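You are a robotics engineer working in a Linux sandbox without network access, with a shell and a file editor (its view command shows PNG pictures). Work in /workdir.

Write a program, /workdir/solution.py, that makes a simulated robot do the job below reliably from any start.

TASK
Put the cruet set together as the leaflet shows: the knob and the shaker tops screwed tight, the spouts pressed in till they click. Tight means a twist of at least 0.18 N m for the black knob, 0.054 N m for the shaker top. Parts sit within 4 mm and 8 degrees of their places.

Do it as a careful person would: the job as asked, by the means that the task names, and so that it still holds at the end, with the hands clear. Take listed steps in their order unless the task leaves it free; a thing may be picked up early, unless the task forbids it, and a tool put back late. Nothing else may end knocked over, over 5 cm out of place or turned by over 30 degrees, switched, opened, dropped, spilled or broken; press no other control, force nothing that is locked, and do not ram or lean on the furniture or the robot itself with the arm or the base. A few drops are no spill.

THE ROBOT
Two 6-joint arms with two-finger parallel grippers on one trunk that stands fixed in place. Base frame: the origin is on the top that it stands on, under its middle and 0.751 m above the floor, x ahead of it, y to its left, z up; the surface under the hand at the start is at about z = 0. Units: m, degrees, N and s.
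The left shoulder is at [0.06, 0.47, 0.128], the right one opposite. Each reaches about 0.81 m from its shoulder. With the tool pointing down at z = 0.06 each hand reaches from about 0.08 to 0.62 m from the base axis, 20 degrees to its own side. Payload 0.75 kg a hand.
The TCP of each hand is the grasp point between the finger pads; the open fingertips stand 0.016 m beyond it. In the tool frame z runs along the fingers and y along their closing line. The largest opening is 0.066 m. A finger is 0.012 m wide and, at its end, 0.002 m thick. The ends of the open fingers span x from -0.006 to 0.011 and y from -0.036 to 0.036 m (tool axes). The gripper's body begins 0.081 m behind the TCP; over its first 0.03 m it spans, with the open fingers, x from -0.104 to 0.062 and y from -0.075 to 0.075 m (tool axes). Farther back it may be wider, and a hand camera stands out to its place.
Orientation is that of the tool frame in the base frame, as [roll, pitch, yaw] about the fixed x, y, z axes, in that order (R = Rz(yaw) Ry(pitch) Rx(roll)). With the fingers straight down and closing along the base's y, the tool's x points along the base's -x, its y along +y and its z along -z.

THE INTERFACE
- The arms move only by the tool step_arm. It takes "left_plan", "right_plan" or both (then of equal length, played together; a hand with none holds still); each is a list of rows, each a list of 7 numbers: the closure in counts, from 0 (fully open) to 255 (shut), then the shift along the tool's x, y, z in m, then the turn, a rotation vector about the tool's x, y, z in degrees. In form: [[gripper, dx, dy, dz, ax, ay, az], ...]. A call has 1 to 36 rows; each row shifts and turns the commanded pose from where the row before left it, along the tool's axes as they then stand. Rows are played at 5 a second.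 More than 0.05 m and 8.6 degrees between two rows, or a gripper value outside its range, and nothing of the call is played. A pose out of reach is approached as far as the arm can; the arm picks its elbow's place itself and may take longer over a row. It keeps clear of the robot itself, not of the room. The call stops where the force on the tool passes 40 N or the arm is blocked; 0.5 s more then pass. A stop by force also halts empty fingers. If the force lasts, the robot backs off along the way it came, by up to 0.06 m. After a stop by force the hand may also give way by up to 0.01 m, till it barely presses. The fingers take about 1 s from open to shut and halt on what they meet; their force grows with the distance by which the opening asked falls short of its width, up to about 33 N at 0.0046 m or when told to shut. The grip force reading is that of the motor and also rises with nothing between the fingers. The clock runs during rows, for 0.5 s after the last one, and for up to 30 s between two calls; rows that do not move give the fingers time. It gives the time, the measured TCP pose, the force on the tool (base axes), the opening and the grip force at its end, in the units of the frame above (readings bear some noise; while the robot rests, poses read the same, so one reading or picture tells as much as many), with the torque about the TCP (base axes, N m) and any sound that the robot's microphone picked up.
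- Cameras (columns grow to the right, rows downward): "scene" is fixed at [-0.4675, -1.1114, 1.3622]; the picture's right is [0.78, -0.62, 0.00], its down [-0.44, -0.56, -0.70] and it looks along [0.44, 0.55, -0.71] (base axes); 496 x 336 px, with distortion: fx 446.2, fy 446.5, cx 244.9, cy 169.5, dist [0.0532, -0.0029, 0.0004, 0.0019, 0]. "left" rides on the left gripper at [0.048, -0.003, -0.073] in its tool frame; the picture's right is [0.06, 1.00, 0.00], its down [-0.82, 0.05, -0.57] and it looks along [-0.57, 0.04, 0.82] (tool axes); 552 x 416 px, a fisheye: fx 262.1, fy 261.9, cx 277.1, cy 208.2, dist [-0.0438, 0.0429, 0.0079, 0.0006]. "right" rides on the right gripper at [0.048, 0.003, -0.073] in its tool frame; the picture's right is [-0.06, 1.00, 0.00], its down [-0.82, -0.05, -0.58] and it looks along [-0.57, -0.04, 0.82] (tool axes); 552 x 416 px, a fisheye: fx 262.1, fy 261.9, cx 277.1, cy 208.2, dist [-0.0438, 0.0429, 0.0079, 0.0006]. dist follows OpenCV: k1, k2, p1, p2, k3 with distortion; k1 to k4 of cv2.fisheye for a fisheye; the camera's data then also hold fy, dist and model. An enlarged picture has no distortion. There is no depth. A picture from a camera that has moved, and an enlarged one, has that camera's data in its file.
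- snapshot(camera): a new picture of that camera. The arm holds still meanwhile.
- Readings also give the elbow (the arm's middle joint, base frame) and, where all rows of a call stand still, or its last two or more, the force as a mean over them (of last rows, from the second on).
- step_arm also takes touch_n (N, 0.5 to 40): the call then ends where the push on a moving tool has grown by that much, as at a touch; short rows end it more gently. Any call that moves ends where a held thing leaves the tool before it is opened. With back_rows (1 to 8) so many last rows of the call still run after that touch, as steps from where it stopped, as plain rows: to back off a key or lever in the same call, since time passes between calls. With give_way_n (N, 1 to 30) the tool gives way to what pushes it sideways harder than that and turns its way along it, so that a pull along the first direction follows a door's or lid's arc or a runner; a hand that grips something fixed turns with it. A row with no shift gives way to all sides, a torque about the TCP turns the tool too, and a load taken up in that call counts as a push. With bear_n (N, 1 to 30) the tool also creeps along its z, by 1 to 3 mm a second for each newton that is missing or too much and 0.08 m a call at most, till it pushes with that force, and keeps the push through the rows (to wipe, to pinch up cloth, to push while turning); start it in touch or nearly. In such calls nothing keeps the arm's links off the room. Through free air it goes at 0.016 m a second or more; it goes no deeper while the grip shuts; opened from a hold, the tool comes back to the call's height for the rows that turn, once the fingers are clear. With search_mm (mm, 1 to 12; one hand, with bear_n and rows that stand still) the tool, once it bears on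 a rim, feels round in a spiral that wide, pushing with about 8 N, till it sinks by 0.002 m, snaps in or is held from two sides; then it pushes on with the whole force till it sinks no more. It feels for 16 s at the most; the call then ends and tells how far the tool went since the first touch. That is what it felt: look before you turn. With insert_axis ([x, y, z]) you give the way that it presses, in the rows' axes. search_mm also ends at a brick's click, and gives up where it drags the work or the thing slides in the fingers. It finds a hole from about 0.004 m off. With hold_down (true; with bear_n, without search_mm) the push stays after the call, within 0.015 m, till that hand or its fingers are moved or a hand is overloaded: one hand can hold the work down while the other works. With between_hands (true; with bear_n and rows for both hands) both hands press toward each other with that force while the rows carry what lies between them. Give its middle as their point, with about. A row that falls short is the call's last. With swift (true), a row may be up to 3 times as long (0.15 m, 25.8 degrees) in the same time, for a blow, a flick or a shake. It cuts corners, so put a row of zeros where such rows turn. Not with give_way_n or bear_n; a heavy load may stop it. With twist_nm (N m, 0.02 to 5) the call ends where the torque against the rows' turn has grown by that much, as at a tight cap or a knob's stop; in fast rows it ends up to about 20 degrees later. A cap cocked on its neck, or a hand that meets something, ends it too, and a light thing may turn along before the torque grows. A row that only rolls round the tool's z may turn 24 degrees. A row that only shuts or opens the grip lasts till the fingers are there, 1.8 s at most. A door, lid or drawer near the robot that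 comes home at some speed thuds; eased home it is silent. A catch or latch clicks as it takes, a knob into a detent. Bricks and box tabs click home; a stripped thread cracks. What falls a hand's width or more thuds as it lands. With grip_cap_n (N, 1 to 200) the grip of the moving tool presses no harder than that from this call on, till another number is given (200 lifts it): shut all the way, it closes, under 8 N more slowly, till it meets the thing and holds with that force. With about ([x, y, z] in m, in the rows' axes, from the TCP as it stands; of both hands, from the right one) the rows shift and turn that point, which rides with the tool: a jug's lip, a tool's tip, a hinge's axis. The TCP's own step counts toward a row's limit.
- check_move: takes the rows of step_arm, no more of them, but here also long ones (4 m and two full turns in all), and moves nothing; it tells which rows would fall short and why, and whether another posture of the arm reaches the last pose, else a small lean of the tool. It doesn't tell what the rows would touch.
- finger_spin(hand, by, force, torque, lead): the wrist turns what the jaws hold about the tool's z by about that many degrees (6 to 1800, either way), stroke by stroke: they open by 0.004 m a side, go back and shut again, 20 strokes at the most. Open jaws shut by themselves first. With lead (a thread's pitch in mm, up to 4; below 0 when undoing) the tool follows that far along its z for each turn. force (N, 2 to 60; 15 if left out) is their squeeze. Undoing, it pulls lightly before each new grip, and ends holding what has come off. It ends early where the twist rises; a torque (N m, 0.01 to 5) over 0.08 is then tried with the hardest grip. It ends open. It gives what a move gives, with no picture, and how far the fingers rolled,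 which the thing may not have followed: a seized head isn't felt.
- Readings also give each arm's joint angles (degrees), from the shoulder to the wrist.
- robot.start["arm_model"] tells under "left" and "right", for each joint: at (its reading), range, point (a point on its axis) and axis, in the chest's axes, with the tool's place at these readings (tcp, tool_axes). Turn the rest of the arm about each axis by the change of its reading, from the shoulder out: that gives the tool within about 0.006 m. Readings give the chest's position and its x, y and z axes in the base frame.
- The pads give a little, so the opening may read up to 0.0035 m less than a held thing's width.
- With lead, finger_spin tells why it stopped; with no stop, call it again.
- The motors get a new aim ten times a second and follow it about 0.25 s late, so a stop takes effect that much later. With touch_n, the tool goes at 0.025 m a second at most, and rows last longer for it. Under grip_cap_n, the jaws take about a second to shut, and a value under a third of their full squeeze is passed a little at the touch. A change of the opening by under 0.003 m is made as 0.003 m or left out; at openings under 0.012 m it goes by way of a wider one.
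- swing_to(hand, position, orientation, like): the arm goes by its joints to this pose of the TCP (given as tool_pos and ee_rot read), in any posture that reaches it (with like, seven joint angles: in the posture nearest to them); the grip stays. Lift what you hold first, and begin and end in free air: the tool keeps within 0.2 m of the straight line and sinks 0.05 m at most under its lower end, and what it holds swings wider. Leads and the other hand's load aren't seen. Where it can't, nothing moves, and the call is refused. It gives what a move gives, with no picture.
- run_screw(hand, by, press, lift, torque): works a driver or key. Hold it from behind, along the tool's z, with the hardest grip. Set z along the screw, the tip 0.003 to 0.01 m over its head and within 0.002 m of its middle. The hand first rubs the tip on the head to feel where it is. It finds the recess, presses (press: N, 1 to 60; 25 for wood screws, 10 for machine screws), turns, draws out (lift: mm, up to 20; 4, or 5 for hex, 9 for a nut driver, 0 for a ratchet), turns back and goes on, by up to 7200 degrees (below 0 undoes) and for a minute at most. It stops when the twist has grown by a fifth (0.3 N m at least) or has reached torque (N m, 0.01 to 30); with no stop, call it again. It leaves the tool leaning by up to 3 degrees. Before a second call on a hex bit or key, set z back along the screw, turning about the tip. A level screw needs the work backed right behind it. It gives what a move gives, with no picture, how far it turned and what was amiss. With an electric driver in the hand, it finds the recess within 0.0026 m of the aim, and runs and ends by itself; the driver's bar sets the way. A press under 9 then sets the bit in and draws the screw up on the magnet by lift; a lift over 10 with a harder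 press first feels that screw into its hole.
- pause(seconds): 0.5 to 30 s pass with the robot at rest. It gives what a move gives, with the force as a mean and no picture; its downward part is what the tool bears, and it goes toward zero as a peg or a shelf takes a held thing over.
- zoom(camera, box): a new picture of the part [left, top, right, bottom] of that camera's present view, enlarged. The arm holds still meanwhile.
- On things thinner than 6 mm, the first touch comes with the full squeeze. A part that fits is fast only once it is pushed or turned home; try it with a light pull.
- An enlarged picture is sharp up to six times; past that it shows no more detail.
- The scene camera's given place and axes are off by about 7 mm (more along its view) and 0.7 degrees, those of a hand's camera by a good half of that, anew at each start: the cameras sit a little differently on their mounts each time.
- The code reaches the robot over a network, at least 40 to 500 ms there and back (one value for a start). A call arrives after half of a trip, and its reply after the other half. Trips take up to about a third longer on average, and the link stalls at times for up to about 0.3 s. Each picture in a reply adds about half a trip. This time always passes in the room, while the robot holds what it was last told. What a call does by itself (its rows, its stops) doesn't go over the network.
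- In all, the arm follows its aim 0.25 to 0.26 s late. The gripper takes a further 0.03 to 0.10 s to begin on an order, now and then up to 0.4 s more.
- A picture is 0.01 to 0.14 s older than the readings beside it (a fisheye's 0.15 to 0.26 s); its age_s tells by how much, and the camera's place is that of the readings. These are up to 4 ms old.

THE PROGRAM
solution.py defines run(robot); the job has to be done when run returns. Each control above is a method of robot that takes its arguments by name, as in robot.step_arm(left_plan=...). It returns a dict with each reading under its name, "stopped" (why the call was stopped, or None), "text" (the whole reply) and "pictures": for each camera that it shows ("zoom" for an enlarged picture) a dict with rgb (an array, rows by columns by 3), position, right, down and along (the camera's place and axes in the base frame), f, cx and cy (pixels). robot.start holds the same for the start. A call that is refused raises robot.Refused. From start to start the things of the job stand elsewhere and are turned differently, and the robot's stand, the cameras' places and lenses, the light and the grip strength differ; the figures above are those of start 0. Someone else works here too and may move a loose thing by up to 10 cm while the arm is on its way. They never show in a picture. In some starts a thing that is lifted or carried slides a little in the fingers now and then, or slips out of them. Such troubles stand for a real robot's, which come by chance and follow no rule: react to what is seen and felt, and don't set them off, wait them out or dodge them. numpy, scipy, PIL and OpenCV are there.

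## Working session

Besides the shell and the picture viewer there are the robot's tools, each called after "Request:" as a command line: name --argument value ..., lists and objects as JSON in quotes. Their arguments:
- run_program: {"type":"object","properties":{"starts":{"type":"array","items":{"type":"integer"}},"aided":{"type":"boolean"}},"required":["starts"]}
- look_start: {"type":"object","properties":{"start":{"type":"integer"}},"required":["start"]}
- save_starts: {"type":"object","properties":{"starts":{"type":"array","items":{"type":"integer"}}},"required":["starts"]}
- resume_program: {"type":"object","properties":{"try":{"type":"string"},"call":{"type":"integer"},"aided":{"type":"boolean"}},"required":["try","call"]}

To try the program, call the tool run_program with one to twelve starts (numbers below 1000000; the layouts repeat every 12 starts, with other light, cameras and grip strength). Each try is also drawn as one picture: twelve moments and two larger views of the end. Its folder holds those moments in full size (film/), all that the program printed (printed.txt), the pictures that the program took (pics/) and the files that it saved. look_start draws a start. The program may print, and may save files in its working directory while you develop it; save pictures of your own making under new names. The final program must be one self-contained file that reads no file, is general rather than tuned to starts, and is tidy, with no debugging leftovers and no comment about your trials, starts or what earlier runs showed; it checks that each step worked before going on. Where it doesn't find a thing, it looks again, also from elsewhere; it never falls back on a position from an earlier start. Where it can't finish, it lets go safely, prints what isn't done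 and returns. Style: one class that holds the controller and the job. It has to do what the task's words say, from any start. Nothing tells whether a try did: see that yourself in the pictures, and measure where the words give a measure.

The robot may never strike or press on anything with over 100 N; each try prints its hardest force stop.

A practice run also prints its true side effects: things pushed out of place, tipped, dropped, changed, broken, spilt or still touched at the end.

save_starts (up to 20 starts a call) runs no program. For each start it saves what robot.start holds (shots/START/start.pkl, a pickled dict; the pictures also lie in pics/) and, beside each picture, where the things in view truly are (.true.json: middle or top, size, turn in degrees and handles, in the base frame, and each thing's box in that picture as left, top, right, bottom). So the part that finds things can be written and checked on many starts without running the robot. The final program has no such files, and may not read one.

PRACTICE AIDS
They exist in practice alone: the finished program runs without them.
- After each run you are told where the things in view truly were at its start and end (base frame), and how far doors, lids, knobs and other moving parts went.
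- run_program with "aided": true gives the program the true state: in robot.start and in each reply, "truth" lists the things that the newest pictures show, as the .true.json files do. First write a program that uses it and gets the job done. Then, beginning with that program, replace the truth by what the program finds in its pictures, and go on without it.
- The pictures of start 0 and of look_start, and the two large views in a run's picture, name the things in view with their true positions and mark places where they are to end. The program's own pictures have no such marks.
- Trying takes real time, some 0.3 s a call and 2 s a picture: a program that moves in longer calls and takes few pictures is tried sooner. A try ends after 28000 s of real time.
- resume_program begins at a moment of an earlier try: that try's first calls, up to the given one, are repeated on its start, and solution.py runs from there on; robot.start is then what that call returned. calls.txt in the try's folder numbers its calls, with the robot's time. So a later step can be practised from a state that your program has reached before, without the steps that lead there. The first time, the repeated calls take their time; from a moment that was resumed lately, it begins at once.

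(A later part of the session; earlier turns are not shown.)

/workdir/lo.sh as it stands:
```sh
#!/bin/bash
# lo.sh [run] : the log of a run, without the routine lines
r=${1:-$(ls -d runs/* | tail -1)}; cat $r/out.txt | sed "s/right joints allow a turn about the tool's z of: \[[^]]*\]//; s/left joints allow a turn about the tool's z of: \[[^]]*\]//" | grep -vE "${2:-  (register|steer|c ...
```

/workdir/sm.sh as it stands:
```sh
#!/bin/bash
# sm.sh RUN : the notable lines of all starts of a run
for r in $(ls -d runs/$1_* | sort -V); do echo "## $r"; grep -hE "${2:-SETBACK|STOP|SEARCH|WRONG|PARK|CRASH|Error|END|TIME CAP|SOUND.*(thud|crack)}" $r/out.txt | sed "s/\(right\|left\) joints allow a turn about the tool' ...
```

View /workdir/v/t.jpg

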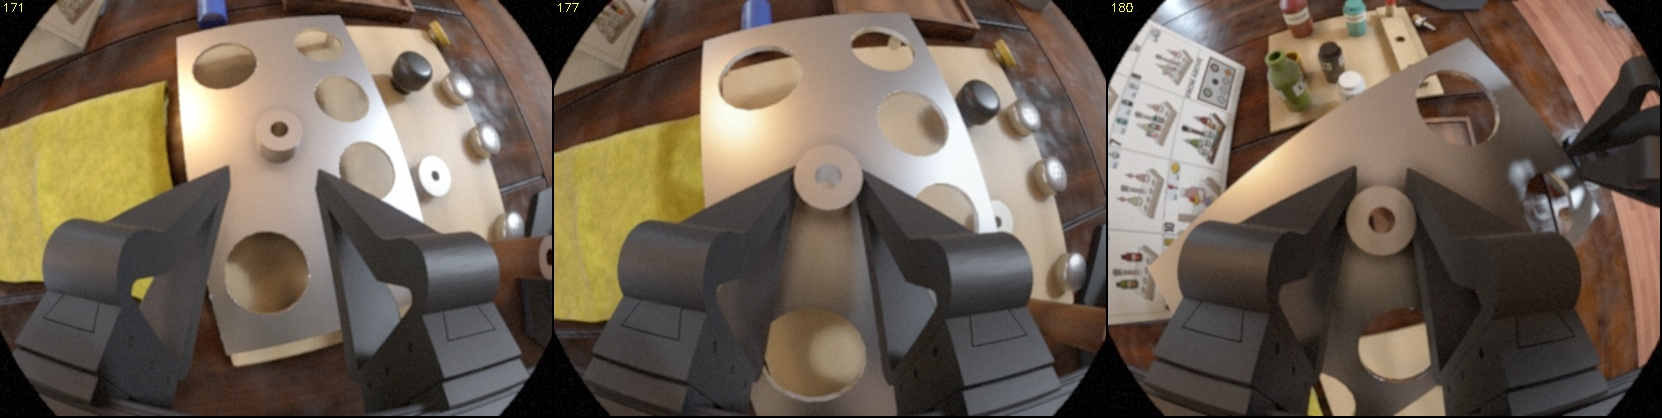

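```bash
cd /workdir && grep -E "STOP" runs/044_start2[2345]/out.txt runs/042_start1[35]/out.txt | grep "held thing" | sed 's/stopped in row \([0-9]*\).*measured one/row \1/' | cut -c1-200; ls runs/044_start25 | grep ck_; cat xl.py | head -40; cat xf.py; sed -n 85,119p src/a_world.py; sed -n 1,75p src/a_head.py
```

```text
runs/044_start22/out.txt:[124 364s c91] STOP step_arm drive carry row 6 [277.1  35.1 241.1] [274.   -8.8 225. ]
runs/044_start23/out.txt:[182 510s c131] STOP step_arm drive travel row 6 [259.2  14.3 221.5] [185.6   0.  295.4]
runs/044_start24/out.txt:[152 340s c86] STOP step_arm drive carry row 1 [281.9  42.2 240.6] [261.4 -12.8 226.3]
runs/044_start25/out.txt:[133 332s c100] STOP step_arm drive carry row 36 [283.3  51.7 242.6] [268.9  -8.1 222. ]
runs/042_start13/out.txt:[193 517s c121] STOP step_arm drive carry row 36 [287.7  53.4 240.6] [266.8  -9.4 217.9]
runs/042_start13/out.txt:[251 682s c152] STOP step_arm move_straight lift_out row 5 [303.1 148.8  87.7] [267.5 -21.9 260.3]
runs/042_start13/out.txt:[708 1733s c217] STOP step_arm move_straight lift_out row 5 [334.3 114.1 252.8] [ 280.4 -206.6   88.8]
runs/042_start15/out.txt:[214 587s c145] STOP step_arm drive carry row 36 [286.3  54.2 240.4] [268.6 -11.8 219. ]
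ck_0093_survey.pkl
ck_0115_stand.pkl
ck_0133_setback.pkl
ck_0179_setback.pkl
ck_0197_setback.pkl
ck_0215_setback.pkl
ck_0234_setback.pkl
ck_0253_setback.pkl
ck_0258_end.pkl

run = harness(Dev.assemble)
        inner = 0.095 * (16 - z)
        radius = (np.interp(z, [-45, -33, 6, 16], [27, 24, 5.5, 2.5]) - inner) / 2
        low = np.interp(z, [-45, -35, 0, 16], [-23, -19, -6, -1.5]) + radius
        high = np.interp(z, [-45, -35, 0, 16], [31, 23, 12, 8.5]) - radius
        balls += [(x, inner + radius, z, radius) for x in np.linspace(low, high, 3)]
    return np.array(balls) * MM


FINGER_BALLS = finger_balls()
BODY_BALLS = np.array(
    [(x, y, -85, 15) for x in (-7, 7) for y in range(-62, 63, 31)]
    + [(x, y, z, 8) for x in (-14, 14) for y in (-69, 69) for z in (-78, -92)]
    + [(32, 0, -82, 10), (52, 0, -80, 12), (-26, 0, -102, 14), (-45, 0, -114, 15), (-8, 0, -114, 28),
       (0, 0, -150, 34), (0, 0, -198, 40)]
    + [(x, y, z, 18) for x, z in ((-72, -118), (-92, -108)) for y in (-9, 9)]) * MM
HAND_SOLIDS = np.array([box((-23, -60, -72), (31, 60, 16)), box((-22, -76, -100), (64, 76, -70)),
                        box((-106, -24, -136), (22, 24, -92)), cone(-235, -130, 36)])
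ROBOT_SOLIDS = np.array(
    [box((-2000, -2000, -200), (2000, 2000, 0)), cone(0, 95, 52),
     rod_between(np.array([0, 0, 0.07]), np.array([-0.17, 0, 0.64]), 0.025)]
    + [solid for y in (-470, 470) for solid in (cone(0, 12, 108, at=(60, y)), cone(0, 160, 68, at=(60, y)))])
# The robot refuses to bring a hand, as its motors read it, this near to the arm's own base.
BASE_GUARD = {hand: cone(0, 60, 63, 78, at=(68, 470 * SIDE[hand])) for hand in HANDS}
GUARD_MARGIN = 0.031
# What the arms keep out of until the table has been looked at.
UNSEEN = np.array([box((60, -560, 0), (560, 560, 125)), box((170, -80, 0), (400, 80, 185)),
                   box((520, -300, 0), (800, 140, 130)), box((590, -300, 0), (800, 140, 275))])
# What lies round the work area is never looked at.
SURROUNDS = np.array([box((-300, -1200, 0), (1200, -630, 300)), box((-300, 630, 0), (1200, 1200, 300)),
                      box((700, -700, 0), (1200, 700, 300))])


def hand_balls(opening):
    finger = FINGER_BALLS + [0, opening / 2, 0, 0]
    return np.vstack([finger, finger * [1, -1, 1, 1], BODY_BALLS])
"""Assemble the cruet set with two soft arms and their hand cameras."""
import itertools
from types import SimpleNamespace as Record

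import cv2
import numpy as np
from scipy import ndimage
from scipy.sparse import coo_matrix
from scipy.sparse.csgraph import connected_components
from scipy.spatial.distance import cdist
from scipy.spatial.transform import Rotation

MM = 1e-3
DEG = np.pi / 180
EX, EY, UP = np.eye(3)
HANDS = ("left", "right")

# Arm geometry. Joint angles are kept in the right arm's sign convention.
SIDE = {"left": 1.0, "right": -1.0}
JOINT_SIGNS = {"left": np.array([-1.0, 1, 1, -1, 1, -1]), "right": np.ones(6)}
NOMINAL = {hand: Record(shoulder=np.array([0.06, 0.47 * SIDE[hand], 0.1279]), tilt=np.eye(3)) for hand in HANDS}
UPPER_ARM = np.array([0.05955, 0.0, 0.3])
FOREARM = 0.3
HAND_LENGTH = 0.1997
JOINT_LOW = np.array([-150, -95, 27, -140, 14, -166]) * DEG
JOINT_HIGH = np.array([150, 66, 168, 140, 120, 166]) * DEG
FULL_OPENING = 0.066
FINGERTIP = 0.016
PAD_CENTRE = 0.003
CAMERA_PLACE = {"left": np.array([48.41, -2.72, -74.25]) * MM, "right": np.array([47.67, 2.52, -72.42]) * MM}
CAMERA_TURN = {"left": np.array([-28.08, -26.42, 83.62]) * DEG, "right": np.array([-26.9, -28.51, 90.19]) * DEG}

# Usual size of an arm's errors: joint offsets, shift and turn of its camera, shift and tilt of its base.
ERROR_SIZES = np.r_[np.array([1.0, 0.5, 0.5, 2.5, 1.8, 2.5]) * DEG, np.array([6, 3, 6]) * MM, [0.23 * DEG] * 3,
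                    np.array([3, 1.5, 2]) * MM, np.array([0.15, 0.6]) * DEG]

# Servo model: stiffness (N m/rad), dry friction (as an angle) and its growth with load.
STIFFNESS = np.array([43.0, 265.0, 238.0, 50.0, 150.0, 10.4])
FRICTION = np.array([0.19, 0.32, 0.35, 0.19, 0.21, 0.17]) * DEG
LOAD_FRICTION = np.array([0.0, 0.32, 0.08, 0.0, 0.0, 0.0])
LINK_MASSES = (0.79, 0.32, 0.52)
PUSH_RATE = 2.5

# Survey poses: TCP x, y, z, then the tool's heading and lean in degrees.
SURVEY = {
    "left": [(0.21, 0.03, 0.26, 50, -20), (0.15, 0.16, 0.24, 70, -20), (0.40, 0.28, 0.20, 10, 25),
             (0.27, 0.42, 0.23, -30, -25), (0.44, 0.11, 0.21, -120, 40), (0.17, 0.15, 0.26, -140, -25),
             (0.33, 0.16, 0.22, -160, -20), (0.26, 0.36, 0.21, -120, -20), (0.28, 0.38, 0.20, -90, -5)],
    "right": [(0.17, -0.17, 0.26, 10, -25), (0.15, -0.28, 0.21, 10, 35), (0.39, -0.32, 0.21, -140, -15),
              (0.23, -0.43, 0.25, -20, -25), (0.20, -0.42, 0.27, 10, -10), (0.33, -0.20, 0.23, 70, 50),
              (0.37, -0.19, 0.18, -170, -25), (0.35, -0.09, 0.25, 130, -25), (0.35, -0.49, 0.24, 40, -25)],
}
# Poses that show the table beside the robot and beyond the boards, where a thing may have rolled to.
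OUTSKIRTS = {hand: [(x, y * side, z, yaw * side, lean) for x, y, z, yaw, lean in (
    (0.14, 0.22, 0.22, 175, -5), (0.12, 0.17, 0.24, 140, 0), (0.04, 0.25, 0.24, -150, -10), (-0.06, 0.25, 0.24, -90, -25),
    (-0.08, 0.27, 0.24, -20, -25), (0.44, 0.46, 0.21, 20, -5), (0.3, 0.45, 0.22, 80, -15), (0.5, 0.45, 0.21, -60, -15))]
    for hand, side in SIDE.items()}
# The parts of the table that are searched: lowest and highest x, and the greatest y to either side.
WORK_AREA, WHOLE_TABLE = (0.04, 0.56, 0.58), (-0.25, 0.68, 0.62)


def unit(v):
    v = np.asarray(v, float)
    return v / np.maximum(np.linalg.norm(v, axis=-1, keepdims=True), 1e-12)


def norm(v):
    return np.sqrt(np.einsum("...i,...i->...", v, v))


def dot(a, b):
    return np.einsum("...i,...i->...", a, b)


def angle_between(a, b):
```

```bash
cd /workdir && for x in "21 spout 1" "22 spout 2" "20 spout 1"; do set -- $x; echo "#### $x"; awk -v k="===== $2 $3 0" 'index($0,k){p=1} p{print} /SEARCH|DONE/{if(p) exit}' runs/044_start$1/out.txt | sed "s/\(right\|left\) joints allow a turn about the tool's z of: \[[^]]*\]//g" | grep -vE "register|steer" | cut -c1-170; done
```

```text
#### 21 spout 1
[516 1213s c153] ===== spout 1 0
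[520 1223s c155]    inspect set merit 0.30 lead 0.00 sup 0.50 d [ 0.2 -0.2  1.1] tilt 0 
[522 1227s c156]    inspect set merit 0.32 lead 0.00 sup 0.52 d [-0.   0.   1.3] tilt 0 
[526 1238s c157]    inspect set merit 0.36 lead 0.00 sup 0.59 d [ 0.2 -0.4  2.6] tilt 0 
[530 1247s c159]    inspect spout merit 0.46 lead 0.36 sup 0.78 d [ 0.6 -1.3  0.1] tilt 86 TRUE [-1.2  0.  -0.3] tilt 86
[530 1247s c160] pick spout 1 right lean 75 h 12 touch 7 merit 1.44 at [ 150.1 -349.3   11.6] z [-1.7 -0.7 -9.8]
[533 1256s c161]    reach_for spout sup 0.83 n 108 d [0.  0.6 0.5] rot [-0.   0.1 -0.2] sh [0.1] sd [0.4 0.4 0.7]
[538 1263s c161]    check_grip spout sup 0.72 n 96 d [ 0.2  0.4 -0.4] rot [-0.2 -0.1 -1.3] sh [0.1] sd [0.4 0.3 0.7]
[538 1263s c161]   width 23.6 force 21.8
[542 1281s c162]    check_grip spout sup 0.74 n 98 d [1.1 0.2 0.1] rot [ 0.  -0.2  0. ] sh [0.1] sd [0.7 0.3 0.4]
[544 1283s c162]    sight_in spout sup 0.73 n 82 d [ 0.9 -1.9  1.4] rot [0.1 0.3 0. ] sh [0.2] sd [1.5 0.4 0.3]
[546 1290s c162]    sight_in spout sup 0.70 n 135 d [-2.1 -2.2  1.2] rot [0.1 0.3 0. ] sh [1.2 1.2] sd [0.3 0.3 0.2]
[548 1293s c162]   lower to 7.8 short 1.0 off [ 0.1 -0.5] F [0.1, -0.1, 1.8]
[559 1310s c162]   pressed False sank 0.1 to 8.7 11
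[562 1314s c163]    seen_height spout sup 0.77 n 83 d [-0.2  0.1  1.8] rot [-0.5  0.1  0. ] sh [0.5] sd [0.3 0.9 0.6]
[562 1314s c163]   seen height 1.8
[562 1314s c163] SETBACK the spout 1 does not sit in its place @ fit_part
[565 1322s c163] ===== spout 1 1
[569 1331s c164]    inspect set merit 0.40 lead 0.00 sup 0.57 d [-0.2  0.2  1.1] tilt 0 
[573 1341s c166]    inspect spout merit 0.17 lead 0.08 sup 0.80 d [-0.5  1.3 -6.8] tilt 0 TRUE [-1.9 -0.7  0.1] tilt 0
[575 1346s c167]    inspect spout merit 0.18 lead 0.07 sup 0.81 d [ 0.1  0.3 -0.5] tilt 0 TRUE [-2.1 -1.   0.7] tilt 0
[575 1346s c167] SEARCH ['spout 1']
#### 22 spout 2
[561 1417s c176] ===== spout 2 0
[565 1427s c177]    inspect set merit 0.45 lead 0.00 sup 0.56 d [-0.1 -0.6  1.3] tilt 0 
[569 1441s c179]    inspect spout merit 0.49 lead 0.30 sup 0.78 d [ 1.6  6.4 -2. ] tilt 91 TRUE [-0.1 -2.4  0.7] tilt 91
[569 1441s c180] pick spout 2 right lean 60 h 18 touch 11 merit 2.29 at [ 286.3 -285.6   23.9] z [ 5.  -1.3 -8.5]
[573 1456s c181]    reach_for spout sup 0.69 n 99 d [-2.1  0.3 -0.8] rot [ 0.1  0.2 -0. ] sh [0.1] sd [0.4 0.4 0.7]
[578 1463s c181]    check_grip spout sup 0.74 n 81 d [ 0.6 -0.7 -0.8] rot [-0.4  0.2  0.9] sh [0.2] sd [0.4 0.3 0.9]
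[578 1463s c181]   width 23.5 force 20.0
[580 1471s c182]    check_grip spout sup 0.80 n 81 d [-0.3  0.   0. ] rot [-0.  -0.3  0.1] sh [0.1] sd [0.5 0.7 0.4]
[582 1473s c182]    sight_in spout sup 0.76 n 57 d [0.1 1.2 0.4] rot [-0.  -0.1 -0. ] sh [0.1] sd [0.8 1.4 0.4]
[584 1479s c182]    sight_in spout sup 0.73 n 117 d [0.2 1.2 0.4] rot [-0.4 -0.  -0. ] sh [0.1 0.2] sd [0.3 0.4 0.2]
[586 1483s c182]   lower to 7.0 short -0.2 off [-0.1  0. ] F [0.4, -0.2, 1.7]
[597 1501s c182]   pressed False sank 3.8 to 3.0 11
[600 1505s c182]    seen_height spout sup 0.79 n 83 d [0.1 0.  1.9] rot [-0.2  0.1  0. ] sh [0.3] sd [0.5 0.8 0.5]
[600 1505s c182]   seen height 1.9
[600 1505s c182] SETBACK the spout 2 does not sit in its place @ fit_part
[603 1513s c183] ===== spout 2 1
[607 1522s c184]    inspect set merit 0.47 lead 0.00 sup 0.60 d [0.5 0.6 1.6] tilt 0 
[611 1532s c185]    inspect spout merit 0.14 lead 0.04 sup 0.76 d [-0.9 -0.8 -2. ] tilt 0 TRUE [ 4.1 -1.7 -0.3] tilt 0
[613 1536s c186]    inspect spout merit 0.17 lead 0.05 sup 0.79 d [ 0.3  0.  -0.7] tilt 0 TRUE [ 3.7 -1.7  0.4] tilt 0
[613 1536s c186] SEARCH ['spout 2']
#### 20 spout 1
[484 1204s c122] ===== spout 1 0
[489 1220s c124]    inspect set merit 0.48 lead 0.00 sup 0.79 d [-0.2  0.2  0.1] tilt 0 
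[493 1233s c126]    inspect spout merit 0.10 lead 0.01 sup 0.35 d [ 0.2 -4.9 -4. ] tilt 107 TRUE [-2.2  2.7  3.6] tilt 91
[493 1233s c126] SEARCH ['spout 1']
```

```bash
cd /workdir && ./sm.sh 044 "SETBACK|STOP|SEARCH|PARK|CRASH" 260 12 | awk '/start21|start22/{p=1} /start23/{p=0} p' | sed 's/stopped in row//; s/the commanded pose is now the measured one//g'
```

```text
## runs/044_start21
[178 465s c108] SETBACK the rack does not go into its place @ fit_part>feed
[562 1314s c163] SETBACK the spout 1 does not sit in its place @ fit_part
[575 1346s c167] SEARCH ['spout 1']
[708 1747s c257] SETBACK the spout 1 is nowhere to be seen @ fit_part>locate
[715 1771s c259] SEARCH ['spout 1']
[856 2192s c345] SETBACK the spout 1 is nowhere to be seen @ fit_part>locate
[863 2211s c347] SEARCH ['spout 1']
[996 2608s c427] STOP step_arm drive travel None | right hand out of reach, approached as far as the arm can: row 6 (row 6: the arm would meet the robot's body; short by 0.003 m and 3.0 degrees)  [120.  210.7 203.4] [ -68.9 -377.4   75.6]
[998 2614s c427] STOP step_arm drive travel None | right hand out of reach, approached as far as the arm can: row 19 (row 19: the arm would meet the robot's body; short by 0.007 m and 0.0 degrees)  [120.  210.7 203.3] [ -73.  -385.    92.9]
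[1000 2618s c428] STOP step_arm drive travel None | right hand out of reach, approached as far as the arm can: row 13 (row 13: the arm would meet the robot's body; short by 0.005 m and 0.0 degrees)  [120.  210.7 203.3] [ -77.1 -389.9   94.1]
[1000 2618s c428] SETBACK no free way for the right arm @ fit_part>locate>search_for>search_for>take_stock>take_stock>find_things>inspect>close_view>go_and_see>travel
[1008 2642s c430] STOP step_arm drive travel None | right hand out of reach, approached as far as the arm can: row 25 (row 25: the arm would meet the robot's body; short by 0.013 m and 1.0 degrees)  [120.  210.7 203.3] [ -72.2 -398.7  117.4]
## runs/044_start22
[124 364s c91] STOP step_arm drive carry  6 (left hand): the held thing left the tool;  |  stopped in row 6 (left hand): the held thing left the tool;  [277.1  35
[124 364s c91] SETBACK the left arm was stopped:  6 (left hand): the held thing left the tool;  @ fit_part>line_up>carry>drive>follow
[143 408s c95] SEARCH ['rack']
[428 1090s c137] SEARCH ['set']
[600 1505s c182] SETBACK the spout 2 does not sit in its place @ fit_part
[613 1536s c186] SEARCH ['spout 2']
[757 1991s c275] SETBACK the spout 2 is nowhere to be seen @ fit_part>locate
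[763 2012s c277] SEARCH ['spout 2']
[901 2405s c347] SETBACK the spout 2 is nowhere to be seen @ fit_part>locate
[907 2425s c349] SEARCH ['spout 2']
[974 2646s c392] STOP step_arm drive travel None | left hand out of reach, approached as far as the arm can: row 21 (row 21: the arm would meet the robot's body; short by 0.02 m and 1.0 degrees)  [-120.4  419.4  124.2] [ 348.4 -484.3  174.8]
[976 2650s c392] STOP step_arm drive travel None | left hand out of reach, approached as far as the arm can: row 11 (row 11: the arm would meet the robot's body; short by 0.014 m and 0.0 degrees)  [-119.4  403.2   98.2] [ 348.4 -484.4  174.8]
```

```bash
cd /workdir && cat src/c_where.py src/d_survey.py; grep -hE "STOP" runs/044_start2[12]/out.txt | tail -7 | cut -c1-330
```

```text
    # ------------------------------------------------------------------ finding things

    def measure_light(self, views):
        for arm in self.arms:
            tones = np.vstack([self.tones(view.rgb[::4, ::4]).reshape(-1, 3) for view in views if view.arm is arm])
            arm.light = np.median(tones[tones[:, 0] > np.percentile(tones[:, 0], 80)], 0)

    def best_views(self, views, centre, solids, count, radius=0.015):
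        """The nearest pictures that show a place, from different sides if possible."""
        if not views:
            return []
        points = centre + radius * np.vstack([heading(np.arange(5) * 0.4 * np.pi), UP])
        worth = np.array([self.unblocked(view, points, solids).mean() ** 2 / norm(centre - view.centre) for view in views])
        sights, chosen = unit([view.centre - centre for view in views]), []
        while len(chosen) < count and worth.max() > 0.2:
            best = worth.argmax()
            chosen.append(views[best])
            worth *= 1 - 0.5 * np.exp(-(angle_between(sights, sights[best]) / (25 * DEG)) ** 2)
            worth[best] = 0
        return chosen

    def tint_share(self, thing, views, solids):
        """How well the pictures show a shape's colours on its surface, and other colours round it."""
        shape, sums = thing.shape, np.full((2, 2), [0.0, 1e-9])
        points, normals = thing.position + shape.skin[:, :3] @ thing.frame.T, shape.skin[:, 3:6] @ thing.frame.T
        for view in views:
            facing = dot(unit(view.centre - points), normals)
            shown = facing > 0.25
            shown[shown] = self.unblocked(view, points[shown], solids)
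            if shown.any():
                around = heading(np.arange(12) * np.pi / 6) @ frame_along(middle_of(thing) - view.centre).T
                girth = ((points - middle_of(thing)) @ around.T).max(0)[:, None] + 0.007
                both = np.vstack([points[shown], middle_of(thing) + around * girth])
                tones = self.tones(self.sample(view.rgb, project(view, both)[None])[0])
                match = np.array([self.tint_match(view, tones, tint) for tint in shape.tints])
                area = (facing * shape.skin[:, 6])[shown]
                sums[0] += np.choose(shape.skin[shown, 7].astype(int), match[:, :-12]) @ area, area.sum()
                sums[1] += match[-1, -12:].mean(), 1
        inside, outside = sums[:, 0] / sums[:, 1]
        return max(inside - 0.6 * outside * (shape.turned and shape.tints[-1] != "metal"), 0)

    @staticmethod
    def silhouette(view, solids):
        """A mask of the pixels that small solids cover."""
        mask = np.zeros(view.rgb.shape[:2], np.uint8)
        for solid in solids:
            rim = heading(np.arange(16) * np.pi / 8)
            points = np.vstack([np.sign(rim) * solid[12:15] + rim * radius + end * solid[14] * UP
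                                for end, radius in zip((-1, 1), solid[15:])]) @ solid[3:12].reshape(3, 3).T + solid[:3]
            if (unit(points - view.centre) @ view.frame[:, 2] > 0.2).all():
                cv2.fillConvexPoly(mask, cv2.convexHull(np.int32(project(view, points))), 1)
        return cv2.dilate(mask, np.ones((5, 5), np.uint8))

    def table_grid(self, views, area=WORK_AREA, known=()):
        """A grid over the table, with the colour that each picture shows at each point unless a known thing explains it."""
        points = np.stack(np.meshgrid(np.arange(area[0], area[1], GRID_STEP), np.arange(-area[2], area[2], GRID_STEP),
                                      GRID_LEVELS, indexing="ij"), -1)
        known, seen = np.vstack([ROBOT_SOLIDS[3:]] + [self.solids_of(self.things[name]) for name in known]), []
        for view in views:
            coarse = points[1::3, 1::3, 1:2]
            clear = self.unblocked(view, coarse.reshape(-1, 3), ROBOT_SOLIDS[1:]).reshape(coarse.shape[:3])
            clear = np.pad(np.kron(clear, np.ones((3, 3, 1), np.float32)), ((0, 2), (0, 2), (0, 0)))
            weight = ndimage.minimum_filter(clear, (3, 3, 1))[:len(points), :points.shape[1]]
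            weight = np.float32(weight / norm(points - view.centre) ** 2 * (norm(points - view.centre) < 0.6))
            pixels = project(view, points).reshape(len(points), -1, 2)
            weight *= self.sample(self.silhouette(view, known), pixels).reshape(weight.shape) == 0
            seen.append((view, weight, self.sample(view.rgb, pixels).reshape(points.shape)[weight > 0]))
        return Record(points=points, seen=seen, votes={})

    def tint_votes(self, grid, tint):
        """For each grid point, how much the pictures agree that it has a colour."""
        if tint not in grid.votes:
            total, weights = np.zeros((2,) + grid.points.shape[:3], np.float32)
            for view, weight, colours in grid.seen:
                total[weight > 0] += weight[weight > 0] * self.tint_match(view, self.tones(colours), tint)
                weights += weight
            grid.votes[tint] = total / (weights + 12)
        return grid.votes[tint]

    def find_boards(self, grid):
        """The two boards show as light rectangles on the dark table; their outlines tell which is which."""
        light = np.minimum(self.tint_votes(grid, "board")[..., 0], 0.5) - 0.3
        marks = np.arange(-40, 41) * GRID_STEP
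        cells = np.stack(np.meshgrid(marks, marks, [0.005], indexing="ij"), -1)[:, :, 0]
        frames, fits = turn_about(2, np.arange(0, 180, 1.5) * DEG), {}
        for name in BOARDS:
            shape, fits[name] = SHAPES[name], []
            masks = [np.clip(0.5 - solid_distance(shape.solids[0], cells @ frame) / GRID_STEP, 0, 1) for frame in frames]
            scores = np.array([cv2.filter2D(light, -1, mask, borderType=cv2.BORDER_CONSTANT) for mask in masks])
            for _ in BOARDS:
                k, *cell = np.unravel_index(scores.argmax(), scores.shape)
                centre = grid.points[tuple(cell)][0] * [1, 1, 0]
                views = self.best_views([entry[0] for entry in grid.seen], centre + 0.01 * UP, ROBOT_SOLIDS, 7, 0.1)
                guesses = [Record(shape=shape, position=centre, frame=frame) for frame in frames[k] @ turn_about(2, np.arange(4) * np.pi / 2)]
                fits[name].append(max((self.refine(guess, views, ROBOT_SOLIDS, 0.004, LEVEL, 0.025) for guess in guesses),
                                      key=lambda fit: fit.support))
                scores[:, norm(grid.points[:, :, 0] - centre) < 0.25] = -np.inf
        pairs = [pair for pair in itertools.product(*fits.values()) if norm(pair[0].position - pair[1].position) > 0.15]
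        for name, fit in zip(BOARDS, max(pairs, key=lambda pair: pair[0].support + pair[1].support)):
            fit.name, self.things[name] = name, fit

    def standing_out(self, grid, tint, height, inside, gap):
        """For each grid point, how much more of a tint a footprint shows than the band round it, on any side."""
        votes = self.tint_votes(grid, tint)[..., abs(GRID_LEVELS - 0.005 - height).argmin()]
        band = abs(gap - 0.012) < 0.006
        sides = [band & (FOOTPRINT @ way > 0.7 * norm(FOOTPRINT)) for way in heading(np.arange(6) * np.pi / 3)]
        own, *around = (cv2.filter2D(votes, -1, np.float32(mask / mask.sum()), borderType=cv2.BORDER_REPLICATE)
                        for mask in [inside] + sides)
        return own - 0.35 * np.mean(around, 0) - 0.45 * np.max(around, 0)

    def footprint_scores(self, shape, grid):
        """For each way in which a shape may rest, a score for each grid point and the height of the shape's middle."""
        if not shape.turned:
            votes = self.tint_votes(grid, shape.tints[0])[..., abs(GRID_LEVELS - 0.005 - shape.skin[0, 2]).argmin()]
            votes = votes * (distance_to(self.fixtures, grid.points[:, :, 0], 0.02) > 0.015)
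            return [ndimage.gaussian_filter(votes, 0.3 * shape.reach / GRID_STEP)], [shape.middle[2]]
        size, lying = shape.solids[:, 15:].max(), []
        floors, gap = np.array([0, SOCKET_FLOOR - 0.005][:1 + (shape.name == "dipper")]), norm(FOOTPRINT) - size
        scores = [self.standing_out(grid, shape.tints[-1], floor + shape.skin[:, 2].mean(), gap < 0, gap) for floor in floors]
        for frame in attitudes([90], 15):
            local = FOOTPRINT @ frame + shape.middle
            gap = distance_to(shape.solids, local, 0.03)
            masks = [(gap < MM) & (abs(local[..., 2:] - shape.skin[shape.skin[:, 7] == k, 2]).min(-1) < GRID_STEP)
                     for k in range(len(shape.tints))]
            lying.append(sum(self.standing_out(grid, tint, size, mask, gap) * mask.sum()
                             for tint, mask in zip(shape.tints, masks)) / np.sum(masks))
        return scores + [np.max(lying, 0)], np.r_[floors + shape.middle[2], size]

    def proposals(self, shape, grid):
        """Likely places of a shape's middle, the best first."""
        scores, middles = self.footprint_scores(shape, grid)
        points = grid.points[None, :, :, 0] * [1, 1, 0] + np.multiply.outer(middles, UP)[:, None, None] + 0.005 * UP
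        scores = np.array(scores) * (distance_to(np.vstack([ROBOT_SOLIDS[1:], self.fixtures]), points * [1, 1, 0.5], 0.02) > 0.015)
        if shape.turned:
            scores *= distance_to(self.scenery(BOARDS), points, 0.004) > 0.002
        while scores.max() > 0.03:
            best = np.unravel_index(scores.argmax(), scores.shape)
            yield points[best]
            near = norm(points - points[best]) < max(0.6 * shape.reach, 0.02)
            scores[near] *= 0.75
            scores[best[0], near[best[0]]] = 0

    def fit_near(self, shape, centre, views, solids, frames, span):
        """The best fit of a shape that rests near a point; its merit tells how sure the pictures make it."""
        views = self.best_views(views, centre, solids, 5 if shape.turned else 7, 0.5 * shape.reach)
        if not views:
            return None
        levels = np.arange(-0.001, max(centre[2] * shape.turned, 0.025), 0.002)
        columns = centre * [1, 1, 0] + np.multiply.outer((0.3, 1), shape.reach * heading(np.arange(8) * np.pi / 4)).reshape(-1, 1, 3)
        ground = ((distance_to(solids, columns + levels[:, None] * UP, 0.001) < 0) * (levels + 0.001)).max(1)
        fits = [self.refine(guess, views, solids, 1.1 * shape.spacing, LOOSE if shape.turned else LEVEL)
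                for guess in self.search(shape, centre, views, frames, span, solids, (ground.min(), ground.max()))]
        best = max(fits, key=lambda fit: self.judge(fit, views, solids))
        if shape.turned:
            other = Record(shape=shape, position=best.position, frame=best.frame)
            self.turn_over(other)
            other = self.refine(other, views, solids, 1.1 * shape.spacing)
            best, other = sorted((best, other), key=lambda fit: -self.judge(fit, views, solids))
            best.lead = best.merit - other.merit
        return best

    def judge(self, fit, views, solids):
        """Give a fit its merit, by outline, colour and contact with the ground."""
        shape = fit.shape
        gap = distance_to(solids, fit.position + shape.edges[:, :3] @ fit.frame.T, 0.02).min()
        gap = max(abs(gap), self.overlap(fit, solids)) * shape.turned
        coverage = min(1.0, fit.sightings / min(2.5, 0.7 * len(views)))
        fit.merit = fit.support * np.sqrt(self.tint_share(fit, views, solids) * coverage) / (1 + (gap / 0.007) ** 2)
        return fit.merit

    @staticmethod
    def convinces(fit):
        """Whether a fit to close pictures surely shows its thing; a clear outline makes up for a dull colour."""
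        return fit.merit > (0.27 if fit.support > 0.6 else 0.35) or fit.support > TOLD_BY_OUTLINE.get(fit.shape.name, 1)

    @staticmethod
    def overlap(thing, solids):
        """How deep a thing reaches into solids."""
        balls = thing.shape.balls
        return (balls[:, 3] - distance_to(solids, thing.position + balls[:, :3] @ thing.frame.T, 0.02)).max()

    def candidates(self, shape, wanted, grid, sure):
        """Fits of a shape at the likeliest places, until enough of them are sure."""
        views, solids, found = [entry[0] for entry in grid.seen], self.scenery(), []
        frames = LOOSE_ATTITUDES if shape.turned else turn_about(2, np.arange(0, 360, 4) * DEG)
        for place in itertools.islice(self.proposals(shape, grid), 6 + 3 * wanted if shape.turned else 4):
            if any(fit.merit > SURE and norm(middle_of(fit) - place) < shape.reach for fit in found):
                continue
            fit = self.fit_near(shape, place, views, solids, frames, max(0.011, 0.4 * shape.reach))
            found += [fit] if fit else []
            if sum(fit.merit > sure for fit in found) >= wanted + (shape.name in ("spout", "top")):
                break
        return found

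    def find_things(self, names, grid, sure, refuted):
        """Look for things anywhere in a grid's pictures; the best fits take their places first, unsure ones after a close look."""
        shapes = [shape_of(name).name for name in names]
        fits = [fit for kind in dict.fromkeys(shapes) for fit in self.candidates(SHAPES[kind], shapes.count(kind), grid, sure)]
        for fit in sorted(fits, key=lambda fit: -fit.merit):
            fit.name = next((name for name in names if shape_of(name) is fit.shape and name not in self.things), None)
            tried = [norm(middle_of(fit) - place) for shape, place in refuted if shape is fit.shape]
            if fit.name and fit.merit > DOUBTFUL and len(tried) < 4 and min(tried, default=1) > 0.008 \
                    and self.overlap(fit, self.scenery()) < 0.007:
                self.things[fit.name] = fit
                if fit.merit < sure and not self.inspect(fit):
                    refuted.append((fit.shape, middle_of(self.things.pop(fit.name))))

    def find_leaflet(self, marks, views):
        """A solid for the leaning leaflet and the room behind it, from the landmarks on its face and its bright paper."""
        marks = marks[(marks[:, 2] > 0.02) & (marks[:, 0] > 0.42) & (norm(marks[:, :2]) < 0.9)]
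        frames = turn_about(2, np.arange(-45, 46) * DEG) @ turn_about(1, LEAFLET_LEAN)
        depths = marks @ frames[:, :, 0].T
        level = abs(depths[:, None] - depths) < 0.003
        if len(marks) == 0 or level.sum(1).max() < 8:
            return UNSEEN[2:]
        mark, k = np.unravel_index(level.sum(1).argmax(), depths.shape)
        face = marks[level[mark, :, k]] @ frames[k] / MM
        depth, across = np.median(face[:, 0]), np.median(face[:, 1]) + np.arange(-450, 451, 5)
        foot = depth * np.tan(LEAFLET_LEAN)
        strip = np.array(list(itertools.product([depth], across, foot + np.arange(15, 120, 15)))) * MM @ frames[k].T
        paper = np.zeros(len(strip))
        for view in views:
            bright = self.tones(self.sample(view.rgb, project(view, strip)[None])[0])[:, 0] - view.arm.light[0] > -0.6
            paper += (bright - 0.6) * self.unblocked(view, strip, ROBOT_SOLIDS)
        fill = np.convolve(np.sign(paper).reshape(len(across), -1).sum(1), np.ones(LEAFLET_WIDTH // 5), "same")
        middles = across[fill > fill.max() - 10]
        solid = box((depth - 2, middles.min() - LEAFLET_WIDTH / 2 - 5, foot), (depth + 200, middles.max() + LEAFLET_WIDTH / 2 + 5, foot + 315))
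        return placed_solids([solid], np.zeros(3), frames[k])

    def look_round(self, arm, poses, jitter):
        """Wide pictures of an arm's half of the table from all round."""
        views = []
        for pose in poses[arm.name]:
            *position, yaw, lean = pose + jitter * self.random.normal(0, (0.02, 0.02, 0.005, 12, 4))
            goal, slack = inverse(arm, np.array(position), tool_frame(yaw * DEG, lean * DEG))
            if slack > 0 and self.clearance(arm, goal, self.moving_balls(arm), self.obstacles(arm)) > 0.015:
                self.travel(arm, goal, 0.035)
                views.append(self.snapshot(arm))
        self.rest(arm, 0.035)
        return views

    def missing(self, names=LARGE_THINGS + SMALL_THINGS):
        return [name for name in names if name not in self.things]

    def take_stock(self, names, views, area, sure):
        """Find things in pictures, group by group, each in what those before it leave unexplained; then look on the rack too."""
        refuted, grey = [], [name for name in SMALL_THINGS if "metal" in shape_of(name).tints]
        for group, known in ((LARGE_THINGS + ("set",), ()), (set(SMALL_THINGS) - set(grey), ("rack",)),
                             (SMALL_THINGS, ("rack",) + SMALL_THINGS), (SMALL_THINGS, SMALL_THINGS)):
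            if wanted := [name for name in self.missing(names) if name in group]:
                self.find_things(wanted, self.table_grid(views, area, [name for name in known if name in self.things]), sure, refuted)
            self.unseen = self.blanket(names)

    def blanket(self, names):
        """What the arms keep out of while some things may be anywhere."""
        lost = self.missing(names)
        return UNSEEN[:bool(lost) + bool({"stand", "set"} & set(lost))]

    def survey(self):
        """Photograph the table from all round, calibrate both arms on the pictures and find what is there."""
        for arm in self.arms:
            start = self.joints(arm)
            self.follow(arm, self.joint_path(arm, [start, self.shifted(arm, start, 0.06 * UP)], 0.03))
            self.lose_anchor(arm)
        self.rest(self.arms[1], 0.035)
        views = [view for arm in self.arms for view in self.look_round(arm, SURVEY, 0)]
        marks = self.calibrate(views)
        self.measure_light(views)
        self.fixtures, self.unseen = np.vstack([SURROUNDS, self.find_leaflet(marks, views)]), UNSEEN[:2]
        self.find_boards(self.table_grid(views))
        self.take_stock(self.missing(), views, WORK_AREA, SURE)
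        self.search_for(self.missing(), self.arms[::-1])

    def forget_moved(self, views):
        """Strike off the loose things that new pictures no longer show where they were; returns them by name."""
        moved = {}
        for name in [name for name in SMALL_THINGS if name in self.things and name not in self.fitted]:
            thing, solids = self.things[name], self.scenery([name])
            best = self.best_views(views, middle_of(thing), solids, 4)
            if len(best) > 2 and norm(best[1].centre - thing.position) < 0.4 and not self.holder_of(thing):
                fit = self.refine(thing, best, solids, 2 * MM, belief(3, 5))
                if self.judge(fit, best, solids) < 2 * DOUBTFUL and fit.support < 0.5:
                    moved[name] = self.things.pop(name)
        return moved

    def search_for(self, names, arms):
        """Look round with one arm after the other until the things are found; both keep high meanwhile.

        Other things that have left their places are searched for too, and stay obstacles there if they are not found.
        """
        views, moved = [], {}
        try:
            for (poses, area), arm in itertools.product(((SURVEY, WORK_AREA), (OUTSKIRTS, WHOLE_TABLE)), arms):
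                if self.missing(names + list(moved)) and not arm.held:
                    self.withdraw(arm.other)
                    self.withdraw(arm)
                    self.unseen = self.blanket(names)
                    views += self.look_round(arm, poses, 1)
                    moved.update(self.forget_moved(views))
                    self.take_stock(list(dict.fromkeys(names + self.missing(self.to_do()))), views, area, 1.0)
        finally:
            self.things, self.unseen = {**moved, **self.things}, UNSEEN[:0]
[974 2646s c392] STOP step_arm drive travel None | left hand out of reach, approached as far as the arm can: row 21 (row 21: the arm would meet the robot's body; short by 0.02 m and 1.0 degrees) left joints allow a turn about the tool's z of: [0.0, -200.0] [-120.4  419.4  124.2] [ 348.4 -484.3  174.8]
[976 2650s c392] STOP step_arm drive travel None | left hand out of reach, approached as far as the arm can: row 11 (row 11: the arm would meet the robot's body; short by 0.014 m and 0.0 degrees) left joints allow a turn about the tool's z of: [40.0, 0.0] [-119.4  403.2   98.2] [ 348.4 -484.4  174.8]
[978 2657s c392] STOP step_arm drive travel None | left hand out of reach, approached as far as the arm can: row 23 (row 23: the arm would meet the robot's body; short by 0.008 m and 0.0 degrees) left joints allow a turn about the tool's z of: [20.0, 0.0] [-129.6  405.    95.3] [ 348.4 -484.3  174.7]
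[987 2686s c394] STOP step_arm drive travel None | left hand out of reach, approached as far as the arm can: row 30 (row 30: the arm would meet the robot's body; short by 0.014 m and 2.0 degrees) left joints allow a turn about the tool's z of: [20.0, -10.0] [-138.5  396.3  107.7] [ 334.  -508.3  218.6]
[989 2692s c395] STOP step_arm drive travel None | left hand out of reach, approached as far as the arm can: row 14 (row 14: the arm would meet the robot's body; short by 0.007 m and 0.0 degrees) left joints allow a turn about the tool's z of: [0.0, -100.0] [-133.3  416.6  116.4] [ 334.  -508.3  218.6]
[991 2698s c395] STOP step_arm drive travel None | left hand out of reach, approached as far as the arm can: row 19 (row 19: the arm would meet the robot's body; short by 0.007 m and 0.0 degrees) left joints allow a turn about the tool's z of: [0.0, -100.0] [-130.9  416.   115.9] [ 334.  -508.3  218.6]
[999 2723s c397] STOP step_arm drive travel stopped in row 22 (left hand): the force on the tool passed its limit at 58 N (the readings are from after the stop) (hand on the robot's body); the commanded pose is now the measured one | left joints allow a turn about the tool's z of: [20.0, -60.0] stops so far: 1, the hardest at 58
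```

View /workdir/start0/pics/000_scene.png

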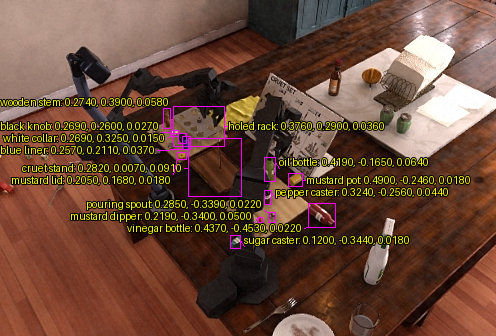

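```bash
cd /workdir && grep -h "inspect set" runs/04[234]*/out.txt | awk '{for(i=1;i<=NF;i++){if($i=="merit")m=$(i+1); if($i=="sup")s=$(i+1)}; printf "%.2f\n", int(s*20)/20}' | sort | uniq -c | tr '\n' ' '; echo; grep -H "inspect set" runs/04[234]*/out.txt | awk '{for(i=1;i<=NF;i++){if($i=="merit")m=$(i+1); if($i=="sup")s=$(i+1)}; if(s<0.58 && m<0.35) print}' | grep -v 044_start23 | cut -c6-140 | head -30; echo; ./sm.sh 044 "SETBACK|STOP|SEARCH|PARK|CRASH|END" 200 12 | awk '/start20/{p=1} /start21/{p=0} p'; ./lo.sh runs/044_start21 "register|steer|inspect" | awk '/===== rack 0/{p=1} /DONE rack/{p=0} p' | cut -c1-150
```

```text
      1 0.10       2 0.15       4 0.20       4 0.25       5 0.30       3 0.35       9 0.40      22 0.45      20 0.50      35 0.55      64 0.60      43 0.65      23 0.70      24 0.75      14 0.80 
042_start14/out.txt:[489 1188s c233]    inspect set merit 0.31 lead 0.00 sup 0.51 d [0.1 0.3 0.3] tilt 0 
042_start14/out.txt:[1210 2814s c412]    inspect set merit 0.33 lead 0.00 sup 0.53 d [0.4 0.6 0.4] tilt 0 
043_start19/out.txt:[975 1988s c214]    inspect set merit 0.32 lead 0.00 sup 0.57 d [ 0.2  0.3 -0.5] tilt 0 
044_start20/out.txt:[388 962s c97]    inspect set merit 0.13 lead 0.00 sup 0.22 d [ 5.7 -9.6  0.5] tilt 0 
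044_start20/out.txt:[392 972s c98]    inspect set merit 0.12 lead 0.00 sup 0.22 d [ 5.7 -8.8  0.4] tilt 0 
044_start21/out.txt:[520 1223s c155]    inspect set merit 0.30 lead 0.00 sup 0.50 d [ 0.2 -0.2  1.1] tilt 0 
044_start21/out.txt:[522 1227s c156]    inspect set merit 0.32 lead 0.00 sup 0.52 d [-0.   0.   1.3] tilt 0 
044_start22/out.txt:[424 1080s c135]    inspect set merit 0.11 lead 0.00 sup 0.16 d [5.9 1.7 1.5] tilt 0 
044_start22/out.txt:[428 1090s c137]    inspect set merit 0.13 lead 0.00 sup 0.18 d [2.6 8.9 2.4] tilt 0 

## runs/044_start20
[72 212s c59] PARK salt
[392 972s c98] SEARCH ['set']
[493 1233s c126] SEARCH ['spout 1']
[1208 3015s c292] END fitted 18 top 1 [-51, 304, -62] t0; top 2 [-22, 347, -62] t0; top 3 [6, 391, -62] t0; dipper [-3, 1, 1] t0
[127 349s c99] ===== rack 0
[135 368s c103] pick rack left lean 45 h 39 touch 17 merit 2.71 at [390.8 290.6   8.2] z [-3.6 -6.1 -7.1]
[138 374s c103]    reach_for rack sup 0.61 n 331 d [ 0.2 -0.1  0.5] rot [-0.3  0.4  0.1] sh [0.1] sd [0.4 0.4 0.4]
[145 384s c104]    check_grip rack sup 0.65 n 127 d [ 0.3 -0.3  0.5] rot [0.1 0.1 0.3] sh [0.1] sd [0.4 0.4 0.4]
[145 384s c104]    check_grip rack sup 0.42 n 53 d [ 0.4  0.7 -3.3] rot [ 0.5 -0.2 -0.1] sh [0.] sd [0.8 1.3 0.5]
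[145 384s c104]    check_grip rack sup 0.32 n 96 d [ 0.1  0.1 -1.5] rot [ 0.4 -0.5 -0.3] sh [0.] sd [0.6 0.9 0.5]
[145 384s c104]    check_grip rack sup 0.29 n 114 d [2.4 4.3 1.6] rot [-0.2  0.1  0.1] sh [0.] sd [0.6 0.9 0.5]
[145 384s c104]   width 23.0 force 28.1
[147 393s c106]    check_grip rack sup 0.65 n 126 d [-0.1 -0.1 -0.4] rot [0.  0.1 0. ] sh [0.] sd [0.4 0.4 0.4]
[147 393s c106]    check_grip rack sup 0.65 n 125 d [-0.2 -0.2 -0.4] rot [ 0.   0.1 -0. ] sh [0.] sd [0.4 0.4 0.4]
[147 393s c106]    check_grip rack sup 0.50 n 115 d [-2.5 -5.  -2.6] rot [ 0.3 -0.8 -0.2] sh [0.1] sd [0.4 0.5 0.4]
[147 393s c106]    check_grip rack sup 0.63 n 133 d [4.7 8.5 4. ] rot [ 0.   0.2 -0.1] sh [0.1] sd [0.4 0.4 0.4]
[151 401s c106]    sight_in rack sup 0.56 n 375 d [-0.5 -1.8 -0.5] rot [ 0.3 -0.2  0.1] sh [0.1 0.3] sd [1.2 1.1 0.4]
[154 410s c107]    sight_in rack sup 0.56 n 376 d [-0.5 -1.8 -0.4] rot [ 0.3 -0.2  0.1] sh [0.1 0.3] sd [1.2 1.1 0.4]
[157 413s c108]    sight_in rack sup 0.59 n 962 d [-0.5 -1.8 -0.3] rot [ 0.2 -0.1  0.1] sh [0.2 0.3 0.8 0.3] sd [0.3 0.3 0.3]
[159 418s c108]   lower to 135.4 short 0.0 off [-0.5 -0.3] F [-0.1, -0.2, -1.4]
[160 419s c108]   lower to 126.4 short -1.7 off [0.6 0.4] F [0.9, -0.1, -0.9]
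[161 421s c108]   lower to 115.7 short 5.1 off [ 0.6 -1.3] F [-0.4, 5.2, 8.1]
[162 424s c108]   circle 1.0 at 116.3 short -0.1 off [ 0.4 -1.3] F [-2.8, 5.2, -2.0]
[163 426s c108]   lower to 102.2 short -0.7 off [ 0.5 -0.8] F [-1.3, -0.3, -0.5]
[164 428s c108]   lower to 87.5 short -0.2 off [ 0.1 -1.2] F [-0.7, 0.4, -0.4]
[165 430s c108]   lower to 73.3 short -0.0 off [ 1. -1.] F [-1.1, 0.6, -1.2]
[166 432s c108]   lower to 59.3 short -0.3 off [ 0.9 -1.5] F [0.8, -0.9, -1.0]
[167 433s c108]   lower to 45.0 short -0.3 off [ 0.4 -1. ] F [-0.2, -0.4, -1.3]
[168 435s c108]   lower to 30.6 short -2.2 off [ 0.2 -1. ] F [1.7, -1.2, -1.3]
[169 437s c108]   lower to 14.4 short 0.1 off [ 0.5 -1.9] F [-0.8, 1.4, -1.4]
[170 439s c108]   lower to 0.5 short 6.1 off [ 0.2 -2.1] F [-2.4, 8.8, 7.4]
[171 442s c108]   circle 1.0 at 2.1 short 4.5 off [ 0.5 -2. ] F [-3.1, 3.9, 3.4]
[172 445s c108]   circle 1.6 at 2.1 short 4.4 off [ 0.6 -1.9] F [2.7, -0.6, 0.3]
[173 449s c108]   circle 2.2 at 2.1 short 4.7 off [ 0.6 -2.4] F [-4.3, 6.4, 4.4]
[174 452s c108]   circle 2.8 at 2.1 short 4.8 off [ 0.8 -2.5] F [1.1, -1.1, 0.2]
[175 455s c108]   circle 3.4 at 1.1 short 5.6 off [ 1.  -1.9] F [-2.5, 2.6, 1.5]
[176 458s c108]   circle 1.8 at -1.4 short 8.1 off [ 1.1 -2. ] F [0.8, 2.4, 4.4]
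[177 462s c108]   circle 4.0 at 1.1 short 5.4 off [ 2.3 -1.5] F [-1.9, 1.9, 2.2]
[178 465s c108]   circle 2.6 at -1.4 short 7.9 off [ 2.  -1.7] F [-4.2, 7.6, 7.2]
[178 465s c108] SETBACK the rack does not go into its place @ fit_part>feed
[180 472s c108] ===== rack 1
[186 486s c110]    check_grip rack sup 0.67 n 120 d [-0.8 -1.5  0.3] rot [ 0.3 -0.4 -0.6] sh [0.1] sd [0.4 0.4 0.4]
[186 486s c111]    check_grip rack sup 0.33 n 75 d [0.1 0.2 1.8] rot [-0.2 -0.4 -0.1] sh [0.] sd [0.5 0.7 0.4]
[186 486s c111]    check_grip rack sup 0.34 n 115 d [ 0.3  1.  -1.9] rot [ 0.7 -0.7  0.1] sh [0.1] sd [0.4 0.6 0.4]
[186 486s c111]    check_grip rack sup 0.24 n 128 d [ 1.1  3.3 -3.1] rot [ 0.6 -1.1 -0.2] sh [0.3] sd [0.5 0.7 0.5]
[188 489s c112]    check_grip rack sup 0.70 n 121 d [-0.1 -0.2 -0.2] rot [ 0.1 -0.1 -0.3] sh [0.] sd [0.4 0.4 0.4]
[192 496s c112]    sight_in rack sup 0.64 n 523 d [-1.4 -1.7 -1. ] rot [ 0.4 -0.  -0.1] sh [0.5 0.9] sd [0.2 1.5 1.4]
[196 507s c113]    sight_in rack sup 0.61 n 894 d [-1.2 -2.8 -0.6] rot [ 0.4  0.  -0.1] sh [0.7 0.6 0.7 0.3] sd [0.2 0.3 1. ]
[198 511s c113]   lower to 133.7 short 1.6 off [ 0.8 -0.9] F [0.5, 0.5, -2.3]
[199 513s c113]   lower to 126.2 short 2.1 off [-0.2 -0.4] F [-0.3, 0.9, -0.2]
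[200 515s c113]   lower to 119.3 short 1.5 off [-0.4 -0.1] F [1.0, 1.0, -0.8]
[201 516s c113]   lower to 111.9 short -0.4 off [-0.4 -0.1] F [0.6, 0.1, -1.1]
[202 518s c113]   lower to 97.4 short 0.7 off [0.2 0.6] F [0.6, -0.2, -1.5]
[203 520s c113]   lower to 84.1 short 0.4 off [ 0.3 -0.1] F [0.1, -0.5, -1.3]
[204 522s c113]   lower to 70.5 short 0.3 off [ 0.8 -0.3] F [-0.2, -0.6, -0.7]
[205 524s c113]   lower to 56.8 short 0.1 off [ 0.5 -0.2] F [0.2, 0.1, -1.7]
[206 526s c113]   lower to 42.9 short 0.5 off [-0.8  0.5] F [0.6, 0.1, -1.0]
[207 528s c113]   lower to 29.4 short 0.7 off [ 0.2 -0.4] F [0.7, 0.0, -1.1]
[208 529s c113]   lower to 16.1 short 0.7 off [ 0.4 -0.4] F [-0.1, -0.4, -1.7]
[209 531s c113]   lower to 2.9 short 0.7 off [-0.5 -0.1] F [0.3, -0.2, -1.3]
[210 533s c113]   lower to -2.5 short 2.1 off [-0.  -0.5] F [0.8, 0.8, 1.5]
[213 536s c113]    seen_height rack sup 0.63 n 282 d [-0.  -0.5  0.7] rot [-0.3 -0.2 -0.7] sh [0.4] sd [0.9 0.3 0.5]
[213 536s c113]   seen height 0.7
```

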